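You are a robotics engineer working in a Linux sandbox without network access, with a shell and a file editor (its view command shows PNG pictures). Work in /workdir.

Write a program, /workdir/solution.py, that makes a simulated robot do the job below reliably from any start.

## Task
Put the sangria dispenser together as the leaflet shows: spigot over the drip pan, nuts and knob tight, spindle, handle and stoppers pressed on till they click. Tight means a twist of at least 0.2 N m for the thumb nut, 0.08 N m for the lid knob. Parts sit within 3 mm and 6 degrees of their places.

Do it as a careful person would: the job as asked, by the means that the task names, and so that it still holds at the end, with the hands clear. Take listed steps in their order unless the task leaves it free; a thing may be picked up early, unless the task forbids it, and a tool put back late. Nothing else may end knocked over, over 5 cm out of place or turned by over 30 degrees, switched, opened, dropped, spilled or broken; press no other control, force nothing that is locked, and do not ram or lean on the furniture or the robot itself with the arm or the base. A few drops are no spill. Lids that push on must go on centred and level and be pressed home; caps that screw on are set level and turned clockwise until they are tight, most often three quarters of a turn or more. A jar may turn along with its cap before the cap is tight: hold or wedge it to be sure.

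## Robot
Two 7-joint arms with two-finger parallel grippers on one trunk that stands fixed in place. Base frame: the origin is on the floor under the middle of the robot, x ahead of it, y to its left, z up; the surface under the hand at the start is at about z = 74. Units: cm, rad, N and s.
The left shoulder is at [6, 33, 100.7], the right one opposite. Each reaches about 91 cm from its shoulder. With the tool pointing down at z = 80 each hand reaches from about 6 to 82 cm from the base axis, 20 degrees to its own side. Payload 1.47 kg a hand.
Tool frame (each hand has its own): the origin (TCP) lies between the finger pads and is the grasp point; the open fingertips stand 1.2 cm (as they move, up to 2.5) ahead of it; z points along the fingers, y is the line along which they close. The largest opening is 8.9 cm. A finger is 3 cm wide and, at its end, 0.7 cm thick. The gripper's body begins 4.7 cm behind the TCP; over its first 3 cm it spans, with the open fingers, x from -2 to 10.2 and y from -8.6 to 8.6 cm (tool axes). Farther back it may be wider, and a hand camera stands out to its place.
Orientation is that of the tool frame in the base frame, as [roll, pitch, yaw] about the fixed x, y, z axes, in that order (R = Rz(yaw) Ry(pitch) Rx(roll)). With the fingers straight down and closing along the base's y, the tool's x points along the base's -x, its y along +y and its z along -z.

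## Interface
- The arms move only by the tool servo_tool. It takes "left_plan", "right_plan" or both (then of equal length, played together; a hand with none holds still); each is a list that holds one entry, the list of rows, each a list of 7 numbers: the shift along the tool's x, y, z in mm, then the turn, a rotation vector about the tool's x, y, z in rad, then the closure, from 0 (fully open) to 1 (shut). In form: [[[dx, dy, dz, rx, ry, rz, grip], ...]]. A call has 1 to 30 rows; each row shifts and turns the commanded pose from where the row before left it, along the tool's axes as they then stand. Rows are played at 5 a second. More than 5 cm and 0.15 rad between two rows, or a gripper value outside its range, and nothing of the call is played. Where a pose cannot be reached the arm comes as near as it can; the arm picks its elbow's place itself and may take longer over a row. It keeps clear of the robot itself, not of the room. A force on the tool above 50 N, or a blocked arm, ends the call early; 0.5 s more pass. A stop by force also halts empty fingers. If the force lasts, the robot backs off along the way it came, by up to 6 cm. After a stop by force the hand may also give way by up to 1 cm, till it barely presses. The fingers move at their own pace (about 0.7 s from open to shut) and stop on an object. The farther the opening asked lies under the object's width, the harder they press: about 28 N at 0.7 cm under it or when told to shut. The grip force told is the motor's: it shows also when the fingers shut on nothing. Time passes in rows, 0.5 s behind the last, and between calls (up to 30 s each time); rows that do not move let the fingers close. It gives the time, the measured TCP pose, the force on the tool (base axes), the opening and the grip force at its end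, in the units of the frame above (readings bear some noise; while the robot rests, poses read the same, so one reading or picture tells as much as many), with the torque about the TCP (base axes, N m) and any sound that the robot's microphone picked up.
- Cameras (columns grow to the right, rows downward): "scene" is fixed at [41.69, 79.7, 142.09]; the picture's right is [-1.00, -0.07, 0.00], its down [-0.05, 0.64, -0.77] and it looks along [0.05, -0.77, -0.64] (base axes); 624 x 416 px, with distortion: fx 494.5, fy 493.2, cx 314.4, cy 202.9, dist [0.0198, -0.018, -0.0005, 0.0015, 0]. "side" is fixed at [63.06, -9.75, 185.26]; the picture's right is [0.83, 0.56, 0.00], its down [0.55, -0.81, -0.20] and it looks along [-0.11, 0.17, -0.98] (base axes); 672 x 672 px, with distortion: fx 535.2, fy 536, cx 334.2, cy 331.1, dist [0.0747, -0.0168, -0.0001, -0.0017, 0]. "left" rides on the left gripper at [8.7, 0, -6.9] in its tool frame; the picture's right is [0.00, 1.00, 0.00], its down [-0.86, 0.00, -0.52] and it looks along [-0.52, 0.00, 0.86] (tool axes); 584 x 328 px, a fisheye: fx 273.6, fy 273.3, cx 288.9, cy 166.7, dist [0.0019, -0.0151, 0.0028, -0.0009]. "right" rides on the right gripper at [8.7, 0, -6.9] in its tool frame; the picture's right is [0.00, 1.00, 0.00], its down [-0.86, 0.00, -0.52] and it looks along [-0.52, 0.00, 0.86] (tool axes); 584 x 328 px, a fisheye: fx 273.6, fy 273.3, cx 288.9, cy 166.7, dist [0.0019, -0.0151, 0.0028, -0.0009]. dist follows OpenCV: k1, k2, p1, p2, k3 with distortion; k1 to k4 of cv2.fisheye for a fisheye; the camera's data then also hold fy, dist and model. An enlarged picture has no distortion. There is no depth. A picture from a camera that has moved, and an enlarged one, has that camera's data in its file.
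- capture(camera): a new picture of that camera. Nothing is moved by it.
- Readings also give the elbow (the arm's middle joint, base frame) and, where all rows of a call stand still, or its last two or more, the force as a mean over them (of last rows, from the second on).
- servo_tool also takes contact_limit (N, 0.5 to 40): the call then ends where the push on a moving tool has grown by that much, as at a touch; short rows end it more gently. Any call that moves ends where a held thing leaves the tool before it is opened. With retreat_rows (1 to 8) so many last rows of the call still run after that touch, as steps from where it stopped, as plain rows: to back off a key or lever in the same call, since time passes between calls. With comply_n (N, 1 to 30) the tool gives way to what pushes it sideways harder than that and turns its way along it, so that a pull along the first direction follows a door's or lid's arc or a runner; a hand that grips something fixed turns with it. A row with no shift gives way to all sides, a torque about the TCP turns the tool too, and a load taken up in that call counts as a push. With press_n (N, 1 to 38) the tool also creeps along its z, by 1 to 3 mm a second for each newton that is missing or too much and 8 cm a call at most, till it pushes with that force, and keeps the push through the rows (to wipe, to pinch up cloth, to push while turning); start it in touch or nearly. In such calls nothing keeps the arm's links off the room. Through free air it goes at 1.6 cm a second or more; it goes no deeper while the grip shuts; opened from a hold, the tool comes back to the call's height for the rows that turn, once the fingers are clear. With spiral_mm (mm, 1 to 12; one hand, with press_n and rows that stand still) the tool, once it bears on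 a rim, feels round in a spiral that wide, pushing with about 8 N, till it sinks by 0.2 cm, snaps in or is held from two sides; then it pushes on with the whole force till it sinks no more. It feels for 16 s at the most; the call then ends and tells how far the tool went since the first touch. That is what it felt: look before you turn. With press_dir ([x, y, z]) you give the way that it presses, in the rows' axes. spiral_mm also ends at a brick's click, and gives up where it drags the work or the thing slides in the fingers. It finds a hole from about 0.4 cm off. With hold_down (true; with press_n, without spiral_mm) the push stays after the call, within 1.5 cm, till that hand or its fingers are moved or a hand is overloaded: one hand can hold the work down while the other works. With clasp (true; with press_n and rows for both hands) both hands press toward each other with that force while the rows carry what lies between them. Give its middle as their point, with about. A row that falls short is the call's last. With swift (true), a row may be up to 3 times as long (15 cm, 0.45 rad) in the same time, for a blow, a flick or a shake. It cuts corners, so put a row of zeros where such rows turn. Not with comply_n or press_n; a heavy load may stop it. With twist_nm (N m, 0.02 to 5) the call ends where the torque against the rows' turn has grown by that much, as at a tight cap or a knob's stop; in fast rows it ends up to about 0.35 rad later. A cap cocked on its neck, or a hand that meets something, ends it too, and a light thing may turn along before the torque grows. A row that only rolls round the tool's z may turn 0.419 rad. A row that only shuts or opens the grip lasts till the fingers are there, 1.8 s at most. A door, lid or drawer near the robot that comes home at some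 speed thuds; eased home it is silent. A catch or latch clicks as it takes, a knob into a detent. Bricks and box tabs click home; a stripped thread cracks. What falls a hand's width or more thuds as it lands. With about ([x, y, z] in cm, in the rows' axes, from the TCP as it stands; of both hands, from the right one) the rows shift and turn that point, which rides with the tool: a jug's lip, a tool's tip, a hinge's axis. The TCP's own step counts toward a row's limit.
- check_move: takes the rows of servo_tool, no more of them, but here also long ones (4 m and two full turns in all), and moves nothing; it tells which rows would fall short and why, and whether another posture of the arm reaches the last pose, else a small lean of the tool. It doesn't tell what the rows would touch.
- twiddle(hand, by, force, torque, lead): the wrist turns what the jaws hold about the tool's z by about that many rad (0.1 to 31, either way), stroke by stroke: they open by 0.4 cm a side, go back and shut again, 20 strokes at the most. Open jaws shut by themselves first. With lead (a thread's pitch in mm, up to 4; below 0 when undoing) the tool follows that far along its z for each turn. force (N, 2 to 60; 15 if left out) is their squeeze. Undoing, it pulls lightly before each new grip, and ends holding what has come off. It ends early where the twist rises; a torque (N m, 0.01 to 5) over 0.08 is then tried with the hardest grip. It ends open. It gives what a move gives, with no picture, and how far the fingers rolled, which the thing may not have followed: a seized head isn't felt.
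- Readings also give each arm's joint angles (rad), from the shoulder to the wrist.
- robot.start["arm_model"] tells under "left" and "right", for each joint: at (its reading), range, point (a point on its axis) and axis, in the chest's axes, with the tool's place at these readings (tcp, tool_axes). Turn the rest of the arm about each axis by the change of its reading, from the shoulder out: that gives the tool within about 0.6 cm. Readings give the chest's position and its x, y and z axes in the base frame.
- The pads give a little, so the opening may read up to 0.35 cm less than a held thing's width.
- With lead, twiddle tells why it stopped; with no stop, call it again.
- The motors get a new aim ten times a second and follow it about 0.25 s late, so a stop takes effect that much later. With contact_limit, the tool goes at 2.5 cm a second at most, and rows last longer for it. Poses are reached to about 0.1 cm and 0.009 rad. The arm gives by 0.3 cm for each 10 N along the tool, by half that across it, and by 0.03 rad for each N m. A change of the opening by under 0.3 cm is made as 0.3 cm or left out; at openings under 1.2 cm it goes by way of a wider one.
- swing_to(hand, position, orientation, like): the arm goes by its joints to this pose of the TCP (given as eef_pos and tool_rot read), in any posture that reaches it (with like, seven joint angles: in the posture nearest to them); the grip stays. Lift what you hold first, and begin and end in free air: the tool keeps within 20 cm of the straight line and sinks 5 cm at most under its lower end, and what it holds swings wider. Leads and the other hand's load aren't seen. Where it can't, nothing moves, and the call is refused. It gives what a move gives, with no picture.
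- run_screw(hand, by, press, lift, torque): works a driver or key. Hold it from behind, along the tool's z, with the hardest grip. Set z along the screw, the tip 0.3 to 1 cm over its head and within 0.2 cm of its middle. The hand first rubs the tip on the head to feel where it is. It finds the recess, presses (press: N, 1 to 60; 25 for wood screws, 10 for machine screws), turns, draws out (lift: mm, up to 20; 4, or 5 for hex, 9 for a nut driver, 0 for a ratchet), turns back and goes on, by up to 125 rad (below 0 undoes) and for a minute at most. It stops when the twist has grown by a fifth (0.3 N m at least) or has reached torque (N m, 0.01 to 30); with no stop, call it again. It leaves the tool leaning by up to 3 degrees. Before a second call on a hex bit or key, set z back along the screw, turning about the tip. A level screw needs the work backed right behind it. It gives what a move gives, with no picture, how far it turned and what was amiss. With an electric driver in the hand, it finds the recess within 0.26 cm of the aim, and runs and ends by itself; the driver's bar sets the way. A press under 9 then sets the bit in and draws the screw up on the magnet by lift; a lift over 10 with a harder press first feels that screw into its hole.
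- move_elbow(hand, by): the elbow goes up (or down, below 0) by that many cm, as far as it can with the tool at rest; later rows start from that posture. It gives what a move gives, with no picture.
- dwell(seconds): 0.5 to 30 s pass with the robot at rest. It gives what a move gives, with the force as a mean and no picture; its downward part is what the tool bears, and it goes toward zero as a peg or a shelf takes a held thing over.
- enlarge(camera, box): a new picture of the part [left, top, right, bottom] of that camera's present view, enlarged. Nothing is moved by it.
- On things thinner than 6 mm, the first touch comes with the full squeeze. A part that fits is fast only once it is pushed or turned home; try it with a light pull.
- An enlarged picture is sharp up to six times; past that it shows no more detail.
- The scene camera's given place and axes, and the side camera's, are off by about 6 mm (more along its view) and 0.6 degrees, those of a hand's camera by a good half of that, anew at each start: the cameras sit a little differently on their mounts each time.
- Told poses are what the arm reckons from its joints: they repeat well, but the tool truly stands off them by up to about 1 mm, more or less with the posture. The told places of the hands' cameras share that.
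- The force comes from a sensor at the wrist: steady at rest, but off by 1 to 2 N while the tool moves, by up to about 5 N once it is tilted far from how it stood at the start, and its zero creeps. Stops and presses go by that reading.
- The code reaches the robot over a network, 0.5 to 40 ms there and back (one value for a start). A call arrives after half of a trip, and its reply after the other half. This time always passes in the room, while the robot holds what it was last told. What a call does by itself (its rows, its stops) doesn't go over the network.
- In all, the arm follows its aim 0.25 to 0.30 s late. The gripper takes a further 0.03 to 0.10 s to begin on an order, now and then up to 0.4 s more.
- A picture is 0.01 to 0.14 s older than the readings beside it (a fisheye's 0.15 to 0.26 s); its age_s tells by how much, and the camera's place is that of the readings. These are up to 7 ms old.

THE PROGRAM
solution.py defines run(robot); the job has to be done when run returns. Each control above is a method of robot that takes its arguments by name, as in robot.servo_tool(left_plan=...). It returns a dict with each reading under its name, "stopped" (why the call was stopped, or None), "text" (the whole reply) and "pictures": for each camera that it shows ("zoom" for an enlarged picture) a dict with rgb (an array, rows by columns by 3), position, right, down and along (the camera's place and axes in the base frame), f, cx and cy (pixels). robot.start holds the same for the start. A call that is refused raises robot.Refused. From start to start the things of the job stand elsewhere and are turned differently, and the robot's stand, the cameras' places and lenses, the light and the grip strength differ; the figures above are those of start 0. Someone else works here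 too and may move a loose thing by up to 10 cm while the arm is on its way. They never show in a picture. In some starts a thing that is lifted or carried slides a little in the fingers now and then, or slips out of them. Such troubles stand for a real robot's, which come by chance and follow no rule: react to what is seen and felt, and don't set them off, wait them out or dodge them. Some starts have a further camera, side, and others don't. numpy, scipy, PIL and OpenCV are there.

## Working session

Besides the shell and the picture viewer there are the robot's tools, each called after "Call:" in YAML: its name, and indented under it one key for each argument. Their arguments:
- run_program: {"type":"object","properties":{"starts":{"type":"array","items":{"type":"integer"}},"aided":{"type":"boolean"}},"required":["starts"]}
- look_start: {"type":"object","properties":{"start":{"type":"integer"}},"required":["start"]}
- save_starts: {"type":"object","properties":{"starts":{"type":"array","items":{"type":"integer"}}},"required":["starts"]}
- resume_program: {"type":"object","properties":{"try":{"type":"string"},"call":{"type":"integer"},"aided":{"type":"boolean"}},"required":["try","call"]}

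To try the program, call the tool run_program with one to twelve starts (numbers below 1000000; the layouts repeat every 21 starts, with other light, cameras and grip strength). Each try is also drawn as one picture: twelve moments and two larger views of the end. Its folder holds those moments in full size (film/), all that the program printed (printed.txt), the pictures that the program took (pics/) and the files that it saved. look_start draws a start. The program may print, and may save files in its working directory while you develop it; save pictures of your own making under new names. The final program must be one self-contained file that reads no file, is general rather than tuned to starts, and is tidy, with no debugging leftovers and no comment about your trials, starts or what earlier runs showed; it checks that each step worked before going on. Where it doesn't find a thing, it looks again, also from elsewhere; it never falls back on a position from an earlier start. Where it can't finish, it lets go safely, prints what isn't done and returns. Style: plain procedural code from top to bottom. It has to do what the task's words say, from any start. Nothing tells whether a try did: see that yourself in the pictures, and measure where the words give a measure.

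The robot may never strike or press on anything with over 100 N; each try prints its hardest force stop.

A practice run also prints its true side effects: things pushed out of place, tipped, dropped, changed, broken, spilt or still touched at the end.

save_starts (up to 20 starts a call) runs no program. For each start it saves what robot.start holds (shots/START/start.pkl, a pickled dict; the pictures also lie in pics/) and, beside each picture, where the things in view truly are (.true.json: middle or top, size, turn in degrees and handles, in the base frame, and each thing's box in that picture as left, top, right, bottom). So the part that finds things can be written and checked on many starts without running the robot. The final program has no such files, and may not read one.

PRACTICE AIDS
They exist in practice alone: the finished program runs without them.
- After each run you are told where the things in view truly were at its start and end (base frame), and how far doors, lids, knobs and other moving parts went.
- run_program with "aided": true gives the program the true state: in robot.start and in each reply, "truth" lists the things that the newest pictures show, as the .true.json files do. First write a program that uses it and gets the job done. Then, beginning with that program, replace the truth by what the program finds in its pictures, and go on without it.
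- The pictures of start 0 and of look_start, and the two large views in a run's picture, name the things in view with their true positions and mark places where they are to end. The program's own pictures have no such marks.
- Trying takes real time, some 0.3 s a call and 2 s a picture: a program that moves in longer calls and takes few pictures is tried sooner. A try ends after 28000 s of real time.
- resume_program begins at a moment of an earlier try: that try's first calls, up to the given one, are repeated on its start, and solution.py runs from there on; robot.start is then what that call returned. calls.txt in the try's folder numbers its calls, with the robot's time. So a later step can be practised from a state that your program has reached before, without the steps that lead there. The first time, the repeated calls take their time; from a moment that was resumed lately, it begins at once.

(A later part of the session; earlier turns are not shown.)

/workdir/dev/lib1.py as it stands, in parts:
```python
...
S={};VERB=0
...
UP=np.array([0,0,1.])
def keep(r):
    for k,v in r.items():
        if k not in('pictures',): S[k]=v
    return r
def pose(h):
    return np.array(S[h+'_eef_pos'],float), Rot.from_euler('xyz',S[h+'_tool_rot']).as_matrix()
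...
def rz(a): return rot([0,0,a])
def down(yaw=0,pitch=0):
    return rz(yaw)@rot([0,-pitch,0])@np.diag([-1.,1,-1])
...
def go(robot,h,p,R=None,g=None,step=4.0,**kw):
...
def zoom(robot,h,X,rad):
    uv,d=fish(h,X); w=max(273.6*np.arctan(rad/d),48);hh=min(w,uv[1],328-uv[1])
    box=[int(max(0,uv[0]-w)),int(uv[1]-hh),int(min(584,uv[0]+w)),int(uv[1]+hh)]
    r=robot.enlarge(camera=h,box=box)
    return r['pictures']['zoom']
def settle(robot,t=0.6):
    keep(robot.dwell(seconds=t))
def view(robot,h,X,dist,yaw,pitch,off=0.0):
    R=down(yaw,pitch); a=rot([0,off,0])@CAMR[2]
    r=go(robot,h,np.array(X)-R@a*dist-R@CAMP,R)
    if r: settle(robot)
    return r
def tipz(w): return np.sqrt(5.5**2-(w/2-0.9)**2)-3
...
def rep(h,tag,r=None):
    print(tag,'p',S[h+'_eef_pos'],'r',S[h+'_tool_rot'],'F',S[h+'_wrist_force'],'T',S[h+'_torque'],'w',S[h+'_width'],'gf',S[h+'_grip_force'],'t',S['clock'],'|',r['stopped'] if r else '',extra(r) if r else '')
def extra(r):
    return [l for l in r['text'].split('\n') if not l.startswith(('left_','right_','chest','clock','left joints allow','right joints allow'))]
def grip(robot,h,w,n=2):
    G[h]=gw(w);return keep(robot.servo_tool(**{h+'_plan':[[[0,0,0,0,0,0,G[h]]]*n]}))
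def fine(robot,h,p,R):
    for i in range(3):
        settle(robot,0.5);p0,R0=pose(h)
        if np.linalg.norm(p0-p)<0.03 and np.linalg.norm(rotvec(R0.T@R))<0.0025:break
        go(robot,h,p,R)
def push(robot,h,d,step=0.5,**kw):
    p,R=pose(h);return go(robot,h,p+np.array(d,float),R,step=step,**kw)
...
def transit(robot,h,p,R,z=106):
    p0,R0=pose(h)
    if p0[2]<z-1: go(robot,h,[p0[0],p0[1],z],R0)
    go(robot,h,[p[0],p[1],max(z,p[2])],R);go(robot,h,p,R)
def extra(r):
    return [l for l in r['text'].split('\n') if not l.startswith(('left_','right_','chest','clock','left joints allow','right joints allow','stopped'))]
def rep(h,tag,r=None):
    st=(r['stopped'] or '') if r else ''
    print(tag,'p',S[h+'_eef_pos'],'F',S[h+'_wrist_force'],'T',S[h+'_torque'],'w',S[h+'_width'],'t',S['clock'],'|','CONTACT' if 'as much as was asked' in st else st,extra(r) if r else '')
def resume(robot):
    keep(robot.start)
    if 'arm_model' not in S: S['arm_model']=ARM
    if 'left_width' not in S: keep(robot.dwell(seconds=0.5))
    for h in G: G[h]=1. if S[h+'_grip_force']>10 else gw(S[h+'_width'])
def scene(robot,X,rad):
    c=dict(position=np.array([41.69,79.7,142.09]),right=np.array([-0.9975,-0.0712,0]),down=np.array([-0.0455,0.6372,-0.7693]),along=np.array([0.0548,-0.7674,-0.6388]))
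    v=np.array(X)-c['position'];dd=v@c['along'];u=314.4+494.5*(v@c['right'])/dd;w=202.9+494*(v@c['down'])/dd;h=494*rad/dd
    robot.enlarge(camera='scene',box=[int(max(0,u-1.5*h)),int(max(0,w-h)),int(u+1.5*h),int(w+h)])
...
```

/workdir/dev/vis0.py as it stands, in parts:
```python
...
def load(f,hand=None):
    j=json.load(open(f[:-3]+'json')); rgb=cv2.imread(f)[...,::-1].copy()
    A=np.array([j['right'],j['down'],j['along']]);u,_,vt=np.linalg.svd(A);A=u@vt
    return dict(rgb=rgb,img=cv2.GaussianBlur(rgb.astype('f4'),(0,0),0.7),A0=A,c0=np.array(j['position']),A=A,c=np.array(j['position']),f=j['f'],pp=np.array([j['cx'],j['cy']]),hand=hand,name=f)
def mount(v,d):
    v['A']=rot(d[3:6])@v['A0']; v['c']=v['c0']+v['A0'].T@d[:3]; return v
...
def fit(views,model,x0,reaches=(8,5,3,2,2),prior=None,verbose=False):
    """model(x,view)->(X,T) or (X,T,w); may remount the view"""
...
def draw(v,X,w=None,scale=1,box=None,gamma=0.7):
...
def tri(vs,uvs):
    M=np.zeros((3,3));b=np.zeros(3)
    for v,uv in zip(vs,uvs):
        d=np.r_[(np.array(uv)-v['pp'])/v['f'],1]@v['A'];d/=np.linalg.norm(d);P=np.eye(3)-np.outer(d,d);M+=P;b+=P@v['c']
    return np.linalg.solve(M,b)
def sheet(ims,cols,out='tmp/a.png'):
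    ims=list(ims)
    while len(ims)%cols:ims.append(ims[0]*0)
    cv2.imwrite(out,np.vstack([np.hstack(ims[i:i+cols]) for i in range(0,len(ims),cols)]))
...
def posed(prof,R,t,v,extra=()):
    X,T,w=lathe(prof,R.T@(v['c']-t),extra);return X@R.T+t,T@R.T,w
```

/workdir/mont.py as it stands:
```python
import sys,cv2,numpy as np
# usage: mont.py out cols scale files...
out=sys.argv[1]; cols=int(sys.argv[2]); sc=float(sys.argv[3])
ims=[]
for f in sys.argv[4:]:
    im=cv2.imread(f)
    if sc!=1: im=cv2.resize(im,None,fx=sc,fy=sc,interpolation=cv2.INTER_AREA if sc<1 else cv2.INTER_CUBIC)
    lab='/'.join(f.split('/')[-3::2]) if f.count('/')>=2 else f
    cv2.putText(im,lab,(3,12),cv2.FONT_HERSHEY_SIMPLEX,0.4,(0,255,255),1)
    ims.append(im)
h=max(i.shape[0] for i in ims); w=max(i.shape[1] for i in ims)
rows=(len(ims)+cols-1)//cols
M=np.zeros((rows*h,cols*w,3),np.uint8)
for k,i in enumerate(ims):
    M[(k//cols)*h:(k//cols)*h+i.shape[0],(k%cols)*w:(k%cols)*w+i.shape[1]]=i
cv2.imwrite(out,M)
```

View /workdir/tmp/a.png

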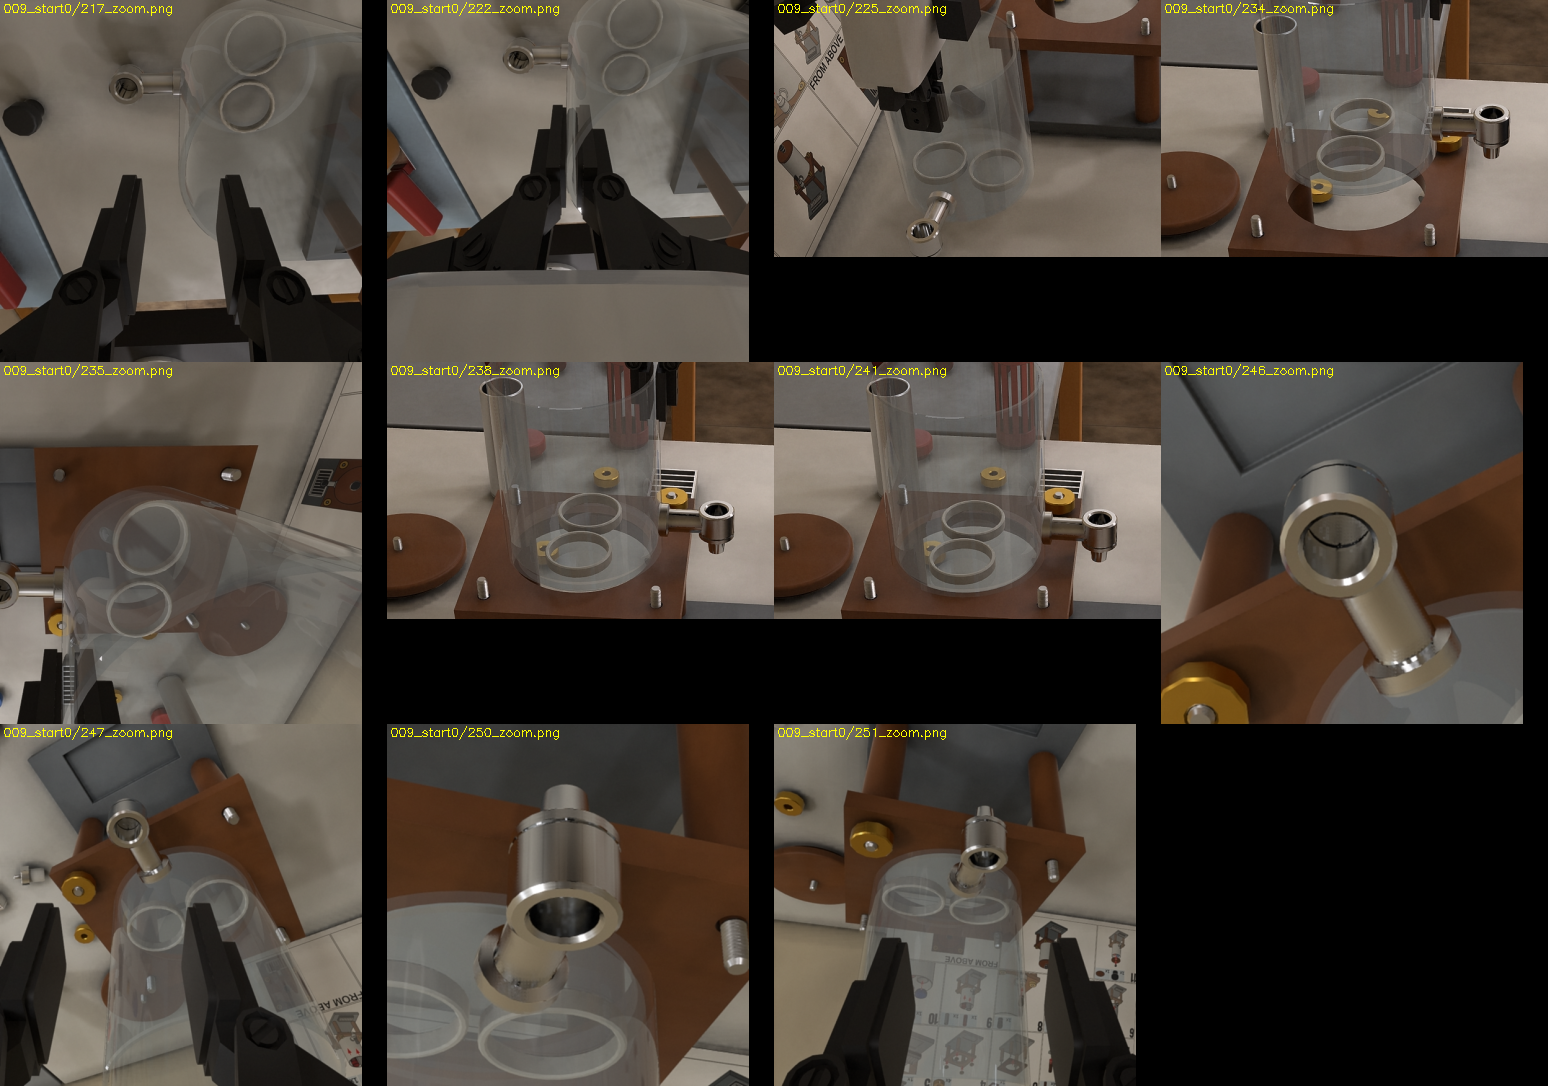

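```bash
cd /workdir
cat > dev/m3.py <<'EOF'
from vis0 import *
cal=np.load('tmp/cal0.npy')
V=[mount(load(f'runs/009_start0/pics/{n}_zoom.png'),cal[10:16]) for n in (246,250)]
k=584/362
sp=tri(V,[np.array([1338-1161,547-362])*k,np.array([565-387,914-724])*k]);print(sp)
def m(x,v): return posed([(1.4,-2.2),(1.4,-0.12),(1.28,0)],np.eye(3),x[:3],v,[(1.0,0),(0.85,-0.15)])
x=fit(V,m,sp,(6,4,3,2));print(x)
sheet([draw(v,m(x,v)[0],m(x,v)[2]) for v in V],2)
EOF
python3 dev/m3.py
```

```text
[46.0226746   0.92524119 90.38007401]
[46.12841491  0.85384678 90.30068325]
```

```bash
cd /workdir; cat > dev/e1.py <<'EOF'
def press(robot,h,tag,depth,limit=30,st=0.1):
    for i in range(int(depth/st)):
        r=push(robot,h,[0,0,-st],step=st);rep(h,tag,r)
        if S[h+'_wrist_force'][2]>limit or extra(r):break
def run(robot):
    t0=time.time()
    resume(robot)
    SP=np.array([46.13,0.85,90.3])
    h='right';p,R=pose(h);go(robot,h,[35,-15,105],down(-0.5))
    u=rz(-2.13)@[np.cos(.24),0,np.sin(.24)];o=np.array([51.915,-16.048,75.18])
    R=down(-2.13,-0.72);P=o+0.4*u-R@[-0.3,0,2.0]
    grip(robot,h,4,1);go(robot,h,P-R[:,2]*16,R);go(robot,h,P-R[:,2]*3,R);fine(robot,h,P-R[:,2]*3,R);zoom(robot,h,o,3)
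    r=go(robot,h,P,R,step=.5,contact_limit=4);rep(h,'at',r);r=grip(robot,h,0);rep(h,'grip',r)
    oin=R.T@(o-P);uin=R.T@u
    go(robot,h,P+[0,0,8],R);R=down(0.3,np.pi/2-0.96);print('axis',R@uin)
    tip=SP+[0,0,1.8+0.6];P=tip-R@oin
    go(robot,h,[40,-15,100],down(-1));go(robot,h,P+[0,0,4],R);go(robot,h,P,R);fine(robot,h,P,R);zoom(robot,h,SP+[0,0,1.5],3);scene(robot,SP,5)
    r=push(robot,h,[0,0,-1.5],step=.2,contact_limit=4);rep(h,'in',r);print('depth',P[2]-S[h+'_eef_pos'][2]-0.6);scene(robot,SP,5)
    r=grip(robot,h,4);rep(h,'open',r);zoom(robot,h,SP+[0,0,1.5],3);p,R=pose(h);go(robot,h,p-R[:,2]*4,R);scene(robot,SP,5)
    R=down(0.0,0.15);grip(robot,h,0);P=SP+[0,0,4.2]-R@[0,0,2.43]
    go(robot,h,P,R);fine(robot,h,P,R)
    r=push(robot,h,[0,0,-2.5],step=.2,contact_limit=2);rep(h,'touch',r);scene(robot,SP,5)
    press(robot,h,'press',1.2);scene(robot,SP+[6,0,4],12)
    r=push(robot,h,[0,0,3]);rep(h,'off',r);scene(robot,SP,5)
    print('real',time.time()-t0)
EOF
cat dev/lib1.py dev/e1.py > solution.py
```

```text
(no output)
```

Call:
resume_program:
  try: "009_start0"
  call: 214

```text
start 0: the program ran to its end; ended at 520 s after 55 calls; force stops 0; side effects: none; picture: runs/010_start0/film.png
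truly, at the start (base frame, cm): dispenser base middle [52.8, 0.8, 81.1], turned -90.0 degrees; wooden leg middle [40.8, 40.4, 78.7], turned 0.0 degrees; wooden leg middle [58.4, 35.0, 78.7], turned -16.0 degrees; wooden leg middle [52.0, 38.6, 78.7], turned 151.0 degrees; wooden leg middle [40.7, 34.6, 78.7], turned 6.0 degrees; wooden shelf middle [43.6, 19.5, 74.7], turned -89.0 degrees; drip pan middle [34.5, -13.6, 74.8], turned -87.0 degrees; drip grate middle [51.8, -26.2, 74.8], turned 89.0 degrees; dispenser jar middle [66.3, 20.6, 82.0], turned 176.0 degrees; ice tube middle [68.8, -27.2, 80.1], turned 48.0 degrees; fruit basket middle [57.7, -39.0, 80.1], turned 8.0 degrees; wooden lid middle [77.0, -13.5, 75.5], turned -74.0 degrees; thumb nut middle [63.2, -15.3, 74.7], turned 114.0 degrees; thumb nut middle [33.2, -37.4, 74.7], turned -61.0 degrees; thumb nut middle [43.2, -29.1, 74.7], turned 165.0 degrees; thumb nut middle [59.0, -29.6, 74.7], turned 29.0 degrees
truly, at the end (base frame, cm): dispenser base middle [52.7, 0.8, 81.1], turned -90.0 degrees; wooden leg middle [49.9, -5.8, 80.5], turned 21.0 degrees; wooden leg middle [63.0, -5.9, 80.5], turned -40.0 degrees; wooden leg middle [63.1, 7.4, 80.5], turned 111.0 degrees; wooden leg middle [49.8, 7.4, 80.5], turned 24.0 degrees; wooden shelf middle [56.5, 0.7, 86.0], turned -90.0 degrees; drip pan middle [34.5, -13.6, 74.8], turned -87.0 degrees; drip grate middle [51.8, -26.2, 74.8], turned 89.0 degrees; dispenser jar middle [53.7, 0.8, 93.9], turned -91.0 degrees; ice tube middle [68.8, -27.2, 80.1], turned 48.0 degrees; fruit basket middle [57.7, -39.0, 80.1], turned 8.0 degrees; wooden lid middle [77.0, -13.5, 75.5], turned -74.0 degrees; thumb nut middle [63.2, -15.3, 74.7], turned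 114.0 degrees; thumb nut middle [33.2, -37.4, 74.7], turned -61.0 degrees; thumb nut middle [49.9, -5.8, 87.4], turned -71.0 degrees; thumb nut middle [59.0, -29.6, 74.7], turned 29.0 degrees
at p [51.08, -17.24, 77.01] F [0.1, 1.5, -3.5] T [0.09, -0.18, -0.04] w 3.89 t 479.8 |  []
grip p [51.08, -17.24, 77.0] F [0.1, 1.3, -3.8] T [0.15, -0.18, -0.04] w 2.41 t 480.9 |  []
axis [2.74063161e-16 7.58681659e-17 1.00000000e+00]
in p [44.81, 0.47, 93.06] F [0.4, 1.0, -2.4] T [-0.07, -0.11, -0.03] w 2.41 t 496.0 |  []
depth 0.9063271407802574
open p [44.81, 0.46, 93.06] F [0.6, 0.7, -2.3] T [-0.06, -0.1, -0.03] w 4.03 t 497.2 |  []
touch p [45.81, 0.88, 94.86] F [0.5, 0.3, 0.4] T [-0.06, 0.06, 0.0] w 0.0 t 509.5 | CONTACT []
press p [45.81, 0.89, 94.85] F [0.5, 0.2, 1.7] T [-0.07, 0.07, 0.01] w 0.0 t 510.3 |  []
press p [45.81, 0.88, 94.83] F [0.3, 0.9, 3.1] T [-0.04, 0.06, 0.0] w 0.0 t 511.1 |  []
press p [45.82, 0.9, 94.82] F [-0.3, -0.6, 4.7] T [-0.07, 0.07, 0.0] w 0.0 t 511.9 |  []
press p [45.81, 0.89, 94.79] F [-1.0, 0.0, 5.9] T [-0.07, 0.09, 0.0] w 0.0 t 512.6 |  []
press p [45.79, 0.89, 94.77] F [-1.0, 0.1, 6.1] T [-0.06, 0.08, 0.0] w 0.0 t 513.4 |  []
press p [45.67, 0.89, 94.66] F [-2.5, -0.1, 7.2] T [-0.08, 0.08, 0.0] w 0.0 t 514.2 |  []
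press p [45.68, 0.91, 94.65] F [-2.9, -0.4, 7.9] T [-0.07, 0.11, 0.0] w 0.0 t 515.0 |  []
press p [45.69, 0.94, 94.63] F [-3.2, -1.1, 9.7] T [-0.07, 0.14, 0.0] w 0.0 t 515.8 |  []
press p [45.69, 0.99, 94.59] F [-3.6, -1.1, 10.9] T [-0.11, 0.13, 0.01] w 0.0 t 516.5 |  []
press p [45.69, 1.0, 94.58] F [-3.4, -1.1, 10.8] T [-0.09, 0.15, 0.0] w 0.0 t 517.3 |  []
press p [45.65, 1.0, 94.54] F [-4.0, -0.5, 11.9] T [-0.09, 0.17, 0.0] w 0.0 t 518.1 |  []
off p [45.78, 0.8, 96.74] F [0.2, 0.4, -0.3] T [-0.08, 0.02, 0.0] w 0.0 t 519.9 |  []
real 91.3196222782135
```

```bash
cd /workdir; d=$(ls -d runs/* | tail -1); cat $d/printed.txt; python3 mont.py tmp/a.png 4 0.62 $(ls $d/pics/*.png | tail -9); tail -1 $d/calls.txt
```

```text
at p [51.08, -17.24, 77.01] F [0.1, 1.5, -3.5] T [0.09, -0.18, -0.04] w 3.89 t 479.8 |  []
grip p [51.08, -17.24, 77.0] F [0.1, 1.3, -3.8] T [0.15, -0.18, -0.04] w 2.41 t 480.9 |  []
axis [2.74063161e-16 7.58681659e-17 1.00000000e+00]
in p [44.81, 0.47, 93.06] F [0.4, 1.0, -2.4] T [-0.07, -0.11, -0.03] w 2.41 t 496.0 |  []
depth 0.9063271407802574
open p [44.81, 0.46, 93.06] F [0.6, 0.7, -2.3] T [-0.06, -0.1, -0.03] w 4.03 t 497.2 |  []
touch p [45.81, 0.88, 94.86] F [0.5, 0.3, 0.4] T [-0.06, 0.06, 0.0] w 0.0 t 509.5 | CONTACT []
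press p [45.81, 0.89, 94.85] F [0.5, 0.2, 1.7] T [-0.07, 0.07, 0.01] w 0.0 t 510.3 |  []
press p [45.81, 0.88, 94.83] F [0.3, 0.9, 3.1] T [-0.04, 0.06, 0.0] w 0.0 t 511.1 |  []
press p [45.82, 0.9, 94.82] F [-0.3, -0.6, 4.7] T [-0.07, 0.07, 0.0] w 0.0 t 511.9 |  []
press p [45.81, 0.89, 94.79] F [-1.0, 0.0, 5.9] T [-0.07, 0.09, 0.0] w 0.0 t 512.6 |  []
press p [45.79, 0.89, 94.77] F [-1.0, 0.1, 6.1] T [-0.06, 0.08, 0.0] w 0.0 t 513.4 |  []
press p [45.67, 0.89, 94.66] F [-2.5, -0.1, 7.2] T [-0.08, 0.08, 0.0] w 0.0 t 514.2 |  []
press p [45.68, 0.91, 94.65] F [-2.9, -0.4, 7.9] T [-0.07, 0.11, 0.0] w 0.0 t 515.0 |  []
press p [45.69, 0.94, 94.63] F [-3.2, -1.1, 9.7] T [-0.07, 0.14, 0.0] w 0.0 t 515.8 |  []
press p [45.69, 0.99, 94.59] F [-3.6, -1.1, 10.9] T [-0.11, 0.13, 0.01] w 0.0 t 516.5 |  []
press p [45.69, 1.0, 94.58] F [-3.4, -1.1, 10.8] T [-0.09, 0.15, 0.0] w 0.0 t 517.3 |  []
press p [45.65, 1.0, 94.54] F [-4.0, -0.5, 11.9] T [-0.09, 0.17, 0.0] w 0.0 t 518.1 |  []
off p [45.78, 0.8, 96.74] F [0.2, 0.4, -0.3] T [-0.08, 0.02, 0.0] w 0.0 t 519.9 |  []
real 91.3196222782135
269 519.9 s enlarge
```

View /workdir/tmp/a.png

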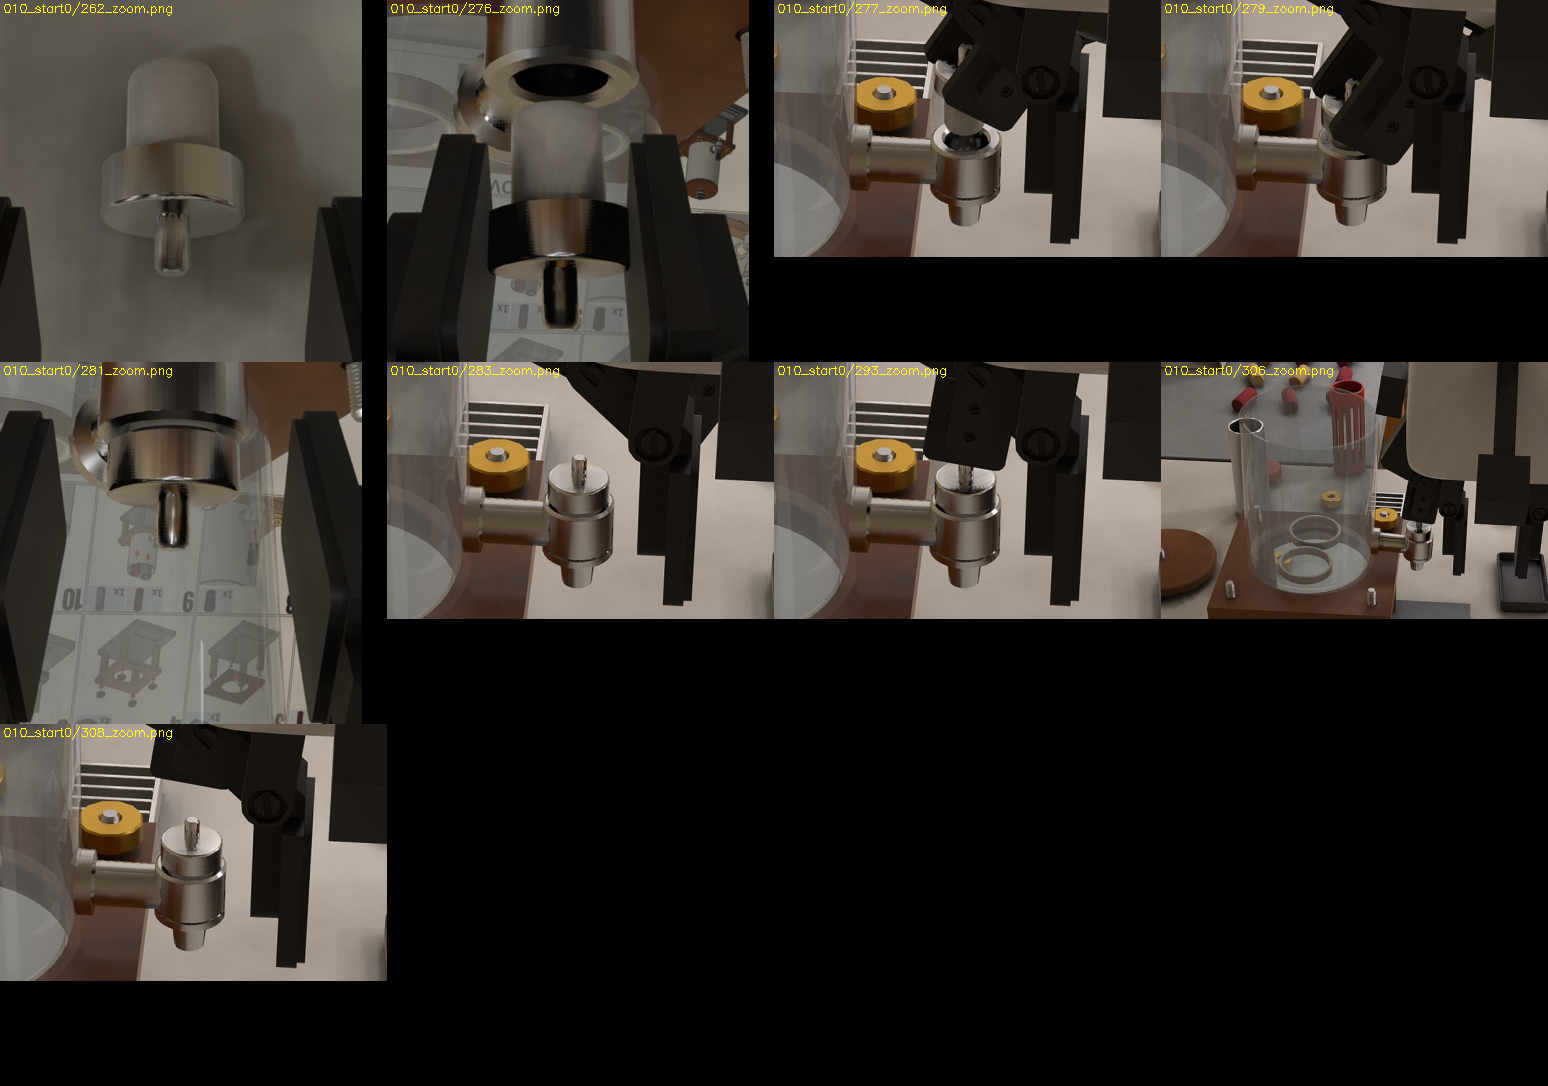

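```bash
cd /workdir
cat > dev/e1.py <<'EOF'
def press(robot,h,tag,depth,limit=30,st=0.2):
    for i in range(int(depth/st)):
        r=push(robot,h,[0,0,-st],step=st);rep(h,tag,r)
        if S[h+'_wrist_force'][2]>limit or extra(r):break
def take(robot,h,X,R,w,deep,z=100):
    P=np.array(X,float)-deep*UP-R[:,2]*tipz(w)
    grip(robot,h,w+1.6,1);transit(robot,h,P+4*UP,R,z);fine(robot,h,P+4*UP,R);r=go(robot,h,P,R,step=1,contact_limit=5);r=grip(robot,h,0);rep(h,'took',r)
    return R.T@(np.array(X)-P)
def run(robot):
    t0=time.time()
    resume(robot)
    SP=np.array([46.13,0.85,90.3]);C=np.array([56.58,0.8,101.9])
    h='left';R=down(1.57,-0.45);P=C+[2.5,5.4,1.2]-R[:,2]*2.43;grip(robot,h,0,1)
    go(robot,h,P+[0,0,3],R);fine(robot,h,P,R);r=push(robot,h,[0,0,-2],step=.2,contact_limit=3);rep(h,'rim',r)
    r=keep(robot.servo_tool(left_plan=[[[0,0,0,0,0,0,1]]*8],press_n=14,press_dir=list(R.T@-UP),hold_down=True));rep(h,'hold',r);scene(robot,C-5*UP,12)
    h='right';r=push(robot,h,[0,0,-2.5],step=.2,contact_limit=2);rep(h,'touch',r)
    press(robot,h,'press',2.4);rep('left','holder');scene(robot,SP,5)
    r=push(robot,h,[0,0,3]);rep(h,'off',r);scene(robot,SP,5)
    push(robot,'left',[0,0,4]);go(robot,'left',[35,40,110],down(1.57,-0.2))
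    go(robot,h,[38,-15,105],down(-0.5))
    for name,X,side in(('tube',[68.72,-27.18,86.2],1),('basket',[57.66,-39.04,86.2],-1)):
        pt=-0.35 if side>0 else -0.1
        o=take(robot,h,X,down(-2.2,pt),4.4,1.3)
        R=down(-1.57,pt);P=C+[0,2.75*side,13]-R@o
        push(robot,h,[0,0,6],step=2);go(robot,h,[48,-20,P[2]],R);go(robot,h,P,R);fine(robot,h,P,R)
        r=push(robot,h,[0,0,-12],step=2);rep(h,'lower',r);fine(robot,h,P-12*UP,R);scene(robot,C-7*UP,10)
        r=push(robot,h,[0,0,-4.5],contact_limit=4);rep(h,'seat',r);print('top z',(pose(h)[0]+R@o)[2])
        grip(robot,h,5.1);push(robot,h,[0,0,7],step=1)
    for name,X,side in(('blue',[36.40,-29.64,76],1),('red',[68.64,-35.24,76],-1)):
        pt=-0.35 if side>0 else -0.1
        go(robot,h,[45,-20,108],R)
        o=take(robot,h,X,down(-2.2,pt),4.4,0.8)
        R=down(-1.57,pt);P=C+[0,2.75*side,3]-R@o
        push(robot,h,[0,0,6],step=2);go(robot,h,[48,-20,P[2]+1],R);go(robot,h,P,R);fine(robot,h,P,R);scene(robot,C+2*UP,5);zoom(robot,h,C+[0,2.75*side,2],5)
        r=push(robot,h,[0,0,-5],contact_limit=3);rep(h,'seat',r);print('top z',(pose(h)[0]+R@o)[2])
        press(robot,h,'press',1.6)
        grip(robot,h,5.1);push(robot,h,[0,0,6],step=1);scene(robot,C-UP,6)
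    go(robot,h,[45,-20,108],R)
    o=take(robot,h,[76.87,-13.37,77],down(-2.7,-0.3),0.8,0.6)
    r=push(robot,h,[0,0,5],step=1);settle(robot);rep(h,'lid up',r);R=down(-2.7,-0.3);P=np.array([45,-28,77])-R@o
    go(robot,h,P+7*UP,R);view(robot,'left',np.array([45,-28,83.]),50,-1.3,0.7,0.1) and zoom(robot,'left',[45,-28,83.],8)
    r=push(robot,h,[0,0,-8],contact_limit=4);rep(h,'lid down',r);print('top z',(pose(h)[0]+R@o)[2]);grip(robot,h,3);push(robot,h,[0,0,8],step=2);zoom(robot,h,[45,-28,76],8)
    print('real',time.time()-t0)
EOF
cat dev/lib1.py dev/e1.py > solution.py
```

```text
(no output)
```

Call:
resume_program:
  try: "010_start0"
  call: 269

```text
start 0: the program ran to its end; ended at 750 s after 178 calls; force stops 0; side effects: none; picture: runs/011_start0/film.png
truly, at the start (base frame, cm): dispenser base middle [52.8, 0.8, 81.1], turned -90.0 degrees; wooden leg middle [40.8, 40.4, 78.7], turned 0.0 degrees; wooden leg middle [58.4, 35.0, 78.7], turned -16.0 degrees; wooden leg middle [52.0, 38.6, 78.7], turned 151.0 degrees; wooden leg middle [40.7, 34.6, 78.7], turned 6.0 degrees; wooden shelf middle [43.6, 19.5, 74.7], turned -89.0 degrees; drip pan middle [34.5, -13.6, 74.8], turned -87.0 degrees; drip grate middle [51.8, -26.2, 74.8], turned 89.0 degrees; dispenser jar middle [66.3, 20.6, 82.0], turned 176.0 degrees; ice tube middle [68.8, -27.2, 80.1], turned 48.0 degrees; fruit basket middle [57.7, -39.0, 80.1], turned 8.0 degrees; wooden lid middle [77.0, -13.5, 75.5], turned -74.0 degrees; thumb nut middle [63.2, -15.3, 74.7], turned 114.0 degrees; thumb nut middle [33.2, -37.4, 74.7], turned -61.0 degrees; thumb nut middle [43.2, -29.1, 74.7], turned 165.0 degrees; thumb nut middle [59.0, -29.6, 74.7], turned 29.0 degrees
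truly, at the end (base frame, cm): dispenser base middle [52.7, 0.8, 81.1], turned -90.0 degrees; wooden leg middle [49.9, -5.8, 80.5], turned 21.0 degrees; wooden leg middle [63.0, -5.9, 80.5], turned -40.0 degrees; wooden leg middle [63.1, 7.4, 80.5], turned 111.0 degrees; wooden leg middle [49.8, 7.4, 80.5], turned 24.0 degrees; wooden shelf middle [56.5, 0.7, 86.0], turned -90.0 degrees; drip pan middle [34.5, -13.6, 74.8], turned -87.0 degrees; drip grate middle [52.0, -26.2, 74.8], turned 90.0 degrees; dispenser jar middle [53.8, 0.8, 93.9], turned -91.0 degrees; ice tube middle [56.7, 3.6, 93.3], turned 85.0 degrees; fruit basket middle [56.6, -2.0, 93.3], turned 44.0 degrees; wooden lid middle [45.2, -28.0, 76.4], turned -79.0 degrees; thumb nut middle [63.2, -15.3, 74.7], turned 114.0 degrees; thumb nut middle [33.2, -37.4, 74.7], turned -61.0 degrees; thumb nut middle [49.9, -5.8, 87.4], turned -71.0 degrees; thumb nut middle [59.0, -29.6, 74.7], turned 29.0 degrees
0.01] w 4.41 t 606.3 |  []
lower p [56.61, -2.15, 104.03] F [0.1, 0.7, -0.6] T [-0.12, 0.01, 0.01] w 4.41 t 620.0 |  []
seat p [56.56, -2.16, 100.39] F [-0.1, 0.8, -0.1] T [-0.09, 0.05, 0.01] w 4.41 t 627.8 | CONTACT []
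top z 99.35755532801664
took p [35.98, -30.34, 77.33] F [0.4, 0.7, -1.6] T [-0.06, 0.01, 0.01] w 4.32 t 646.5 |  []
seat p [56.62, 2.77, 102.08] F [-0.1, 1.0, -0.8] T [-0.1, 0.02, 0.02] w 4.32 t 660.1 | CONTACT []
top z 100.67796411357213
press p [56.63, 2.77, 102.06] F [-0.2, 0.9, 1.2] T [-0.06, 0.06, 0.02] w 4.32 t 661.1 |  []
press p [56.6, 2.77, 102.05] F [0.4, 1.0, 3.4] T [-0.05, 0.08, 0.02] w 4.32 t 662.1 |  []
press p [56.65, 2.78, 102.05] F [-0.4, 0.6, 4.7] T [-0.04, 0.12, 0.02] w 4.32 t 663.0 |  []
press p [56.63, 2.78, 102.04] F [-0.4, 0.5, 6.9] T [-0.05, 0.12, 0.02] w 4.32 t 664.0 |  []
press p [56.69, 2.81, 102.03] F [-0.6, -0.1, 9.1] T [-0.01, 0.17, 0.02] w 4.32 t 665.0 |  []
press p [56.78, 2.82, 102.03] F [-0.7, -0.3, 10.8] T [-0.02, 0.14, 0.02] w 4.32 t 666.0 |  []
press p [56.77, 2.82, 102.02] F [-0.3, -0.2, 12.9] T [-0.02, 0.14, 0.03] w 4.32 t 667.0 |  []
press p [56.79, 2.83, 102.01] F [-0.3, -0.3, 13.4] T [0.02, 0.13, 0.03] w 4.32 t 667.9 |  []
took p [68.53, -35.44, 77.52] F [0.0, 0.6, -0.5] T [-0.11, 0.01, -0.01] w 4.29 t 688.4 |  []
seat p [56.57, -2.22, 102.29] F [0.4, 0.3, 0.1] T [-0.1, 0.02, 0.02] w 4.29 t 701.7 | CONTACT []
top z 100.75755532801665
press p [56.61, -2.27, 102.26] F [0.7, -0.2, 2.3] T [-0.13, 0.05, 0.02] w 4.29 t 702.7 |  []
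press p [56.62, -2.27, 102.25] F [0.4, -0.4, 4.7] T [-0.16, 0.04, 0.01] w 4.29 t 703.7 |  []
press p [56.62, -2.23, 102.24] F [0.3, -1.0, 7.3] T [-0.16, 0.08, 0.01] w 4.29 t 704.7 |  []
press p [56.61, -2.21, 102.22] F [0.0, -1.1, 9.5] T [-0.19, 0.09, 0.01] w 4.29 t 705.6 |  []
press p [56.62, -2.23, 102.22] F [-0.2, -0.8, 10.9] T [-0.16, 0.1, 0.0] w 4.29 t 706.6 |  []
press p [56.64, -2.23, 102.21] F [-0.5, -0.9, 13.2] T [-0.13, 0.13, 0.01] w 4.29 t 707.6 |  []
press p [56.69, -2.24, 102.2] F [-1.0, -1.1, 15.4] T [-0.11, 0.12, 0.01] w 4.29 t 708.6 |  []
press p [56.7, -2.23, 102.18] F [-0.9, -1.3, 17.5] T [-0.11, 0.1, 0.01] w 4.29 t 709.5 |  []
took p [76.14, -13.63, 78.74] F [0.5, 0.5, -1.0] T [-0.05, 0.01, 0.01] w 0.75 t 730.7 |  []
lid up p [76.23, -13.69, 83.73] F [0.3, 0.4, -2.6] T [-0.07, 0.02, -0.02] w 0.75 t 733.5 |  []
lid down p [44.31, -28.36, 79.63] F [0.7, 0.0, -1.6] T [-0.06, -0.02, 0.01] w 0.75 t 746.8 | CONTACT []
top z 77.86341601635797
real 314.51893877983093
```

```bash
cd /workdir; d=$(ls -d runs/* | tail -1); head -30 $d/printed.txt | cut -c1-200; python3 mont.py tmp/a.png 4 0.6 $(ls $d/pics/*.png | tail -13); tail -1 $d/calls.txt
```

```text
rim p [59.03, 7.29, 104.18] F [-0.1, 1.1, 1.1] T [-0.06, 0.0, -0.02] w 0.0 t 534.7 | CONTACT []
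hold p [59.06, 7.31, 104.13] F [-3.8, 2.1, 14.4] T [-0.16, 0.11, -0.06] w 0.0 t 536.9 |  []
touch p [45.7, 0.82, 94.84] F [0.4, -0.1, 0.0] T [-0.03, 0.04, 0.01] w 0.0 t 539.9 | CONTACT []
press p [45.75, 0.86, 94.81] F [0.0, -0.2, 2.5] T [-0.05, 0.03, 0.0] w 0.0 t 540.8 |  []
press p [45.76, 0.86, 94.8] F [-0.7, 0.2, 5.4] T [-0.03, 0.06, 0.01] w 0.0 t 541.8 |  []
press p [45.78, 0.88, 94.79] F [-2.1, -0.8, 8.4] T [-0.07, 0.05, 0.0] w 0.0 t 542.8 |  []
press p [45.76, 0.89, 94.77] F [-1.6, -0.9, 10.8] T [-0.09, 0.02, -0.01] w 0.0 t 543.8 |  []
press p [45.79, 0.95, 94.73] F [-1.7, -1.2, 13.2] T [-0.08, 0.04, 0.01] w 0.0 t 544.7 |  []
press p [45.71, 0.9, 94.69] F [-4.1, -3.7, 15.2] T [-0.1, 0.08, 0.0] w 0.0 t 545.7 |  ['heard: snap']
holder p [59.07, 7.31, 104.11] F [-0.5, 1.3, 13.3] T [-0.17, 0.04, -0.03] w 0.0 t 545.7 |  
off p [45.75, 0.81, 96.58] F [0.1, 0.0, -0.4] T [-0.03, 0.02, 0.01] w 0.0 t 547.5 |  []
took p [68.23, -27.81, 87.16] F [0.3, 0.7, -1.7] T [-0.07, -0.01, -0.01] w 4.32 t 568.9 |  []
lower p [56.66, 2.87, 103.86] F [0.2, 0.8, -2.5] T [-0.06, 0.03, 0.02] w 4.32 t 581.4 |  []
seat p [56.59, 2.84, 100.36] F [0.0, 0.9, -1.6] T [-0.07, 0.0, 0.02] w 4.32 t 589.2 | CONTACT []
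top z 99.45796411357213
took p [57.53, -39.18, 87.18] F [0.1, 0.5, -0.5] T [-0.1, -0.01, 0.01] w 4.41 t 606.3 |  []
lower p [56.61, -2.15, 104.03] F [0.1, 0.7, -0.6] T [-0.12, 0.01, 0.01] w 4.41 t 620.0 |  []
seat p [56.56, -2.16, 100.39] F [-0.1, 0.8, -0.1] T [-0.09, 0.05, 0.01] w 4.41 t 627.8 | CONTACT []
top z 99.35755532801664
took p [35.98, -30.34, 77.33] F [0.4, 0.7, -1.6] T [-0.06, 0.01, 0.01] w 4.32 t 646.5 |  []
seat p [56.62, 2.77, 102.08] F [-0.1, 1.0, -0.8] T [-0.1, 0.02, 0.02] w 4.32 t 660.1 | CONTACT []
top z 100.67796411357213
press p [56.63, 2.77, 102.06] F [-0.2, 0.9, 1.2] T [-0.06, 0.06, 0.02] w 4.32 t 661.1 |  []
press p [56.6, 2.77, 102.05] F [0.4, 1.0, 3.4] T [-0.05, 0.08, 0.02] w 4.32 t 662.1 |  []
press p [56.65, 2.78, 102.05] F [-0.4, 0.6, 4.7] T [-0.04, 0.12, 0.02] w 4.32 t 663.0 |  []
press p [56.63, 2.78, 102.04] F [-0.4, 0.5, 6.9] T [-0.05, 0.12, 0.02] w 4.32 t 664.0 |  []
press p [56.69, 2.81, 102.03] F [-0.6, -0.1, 9.1] T [-0.01, 0.17, 0.02] w 4.32 t 665.0 |  []
press p [56.78, 2.82, 102.03] F [-0.7, -0.3, 10.8] T [-0.02, 0.14, 0.02] w 4.32 t 666.0 |  []
press p [56.77, 2.82, 102.02] F [-0.3, -0.2, 12.9] T [-0.02, 0.14, 0.03] w 4.32 t 667.0 |  []
press p [56.79, 2.83, 102.01] F [-0.3, -0.3, 13.4] T [0.02, 0.13, 0.03] w 4.32 t 667.9 |  []
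447 750.2 s enlarge
```

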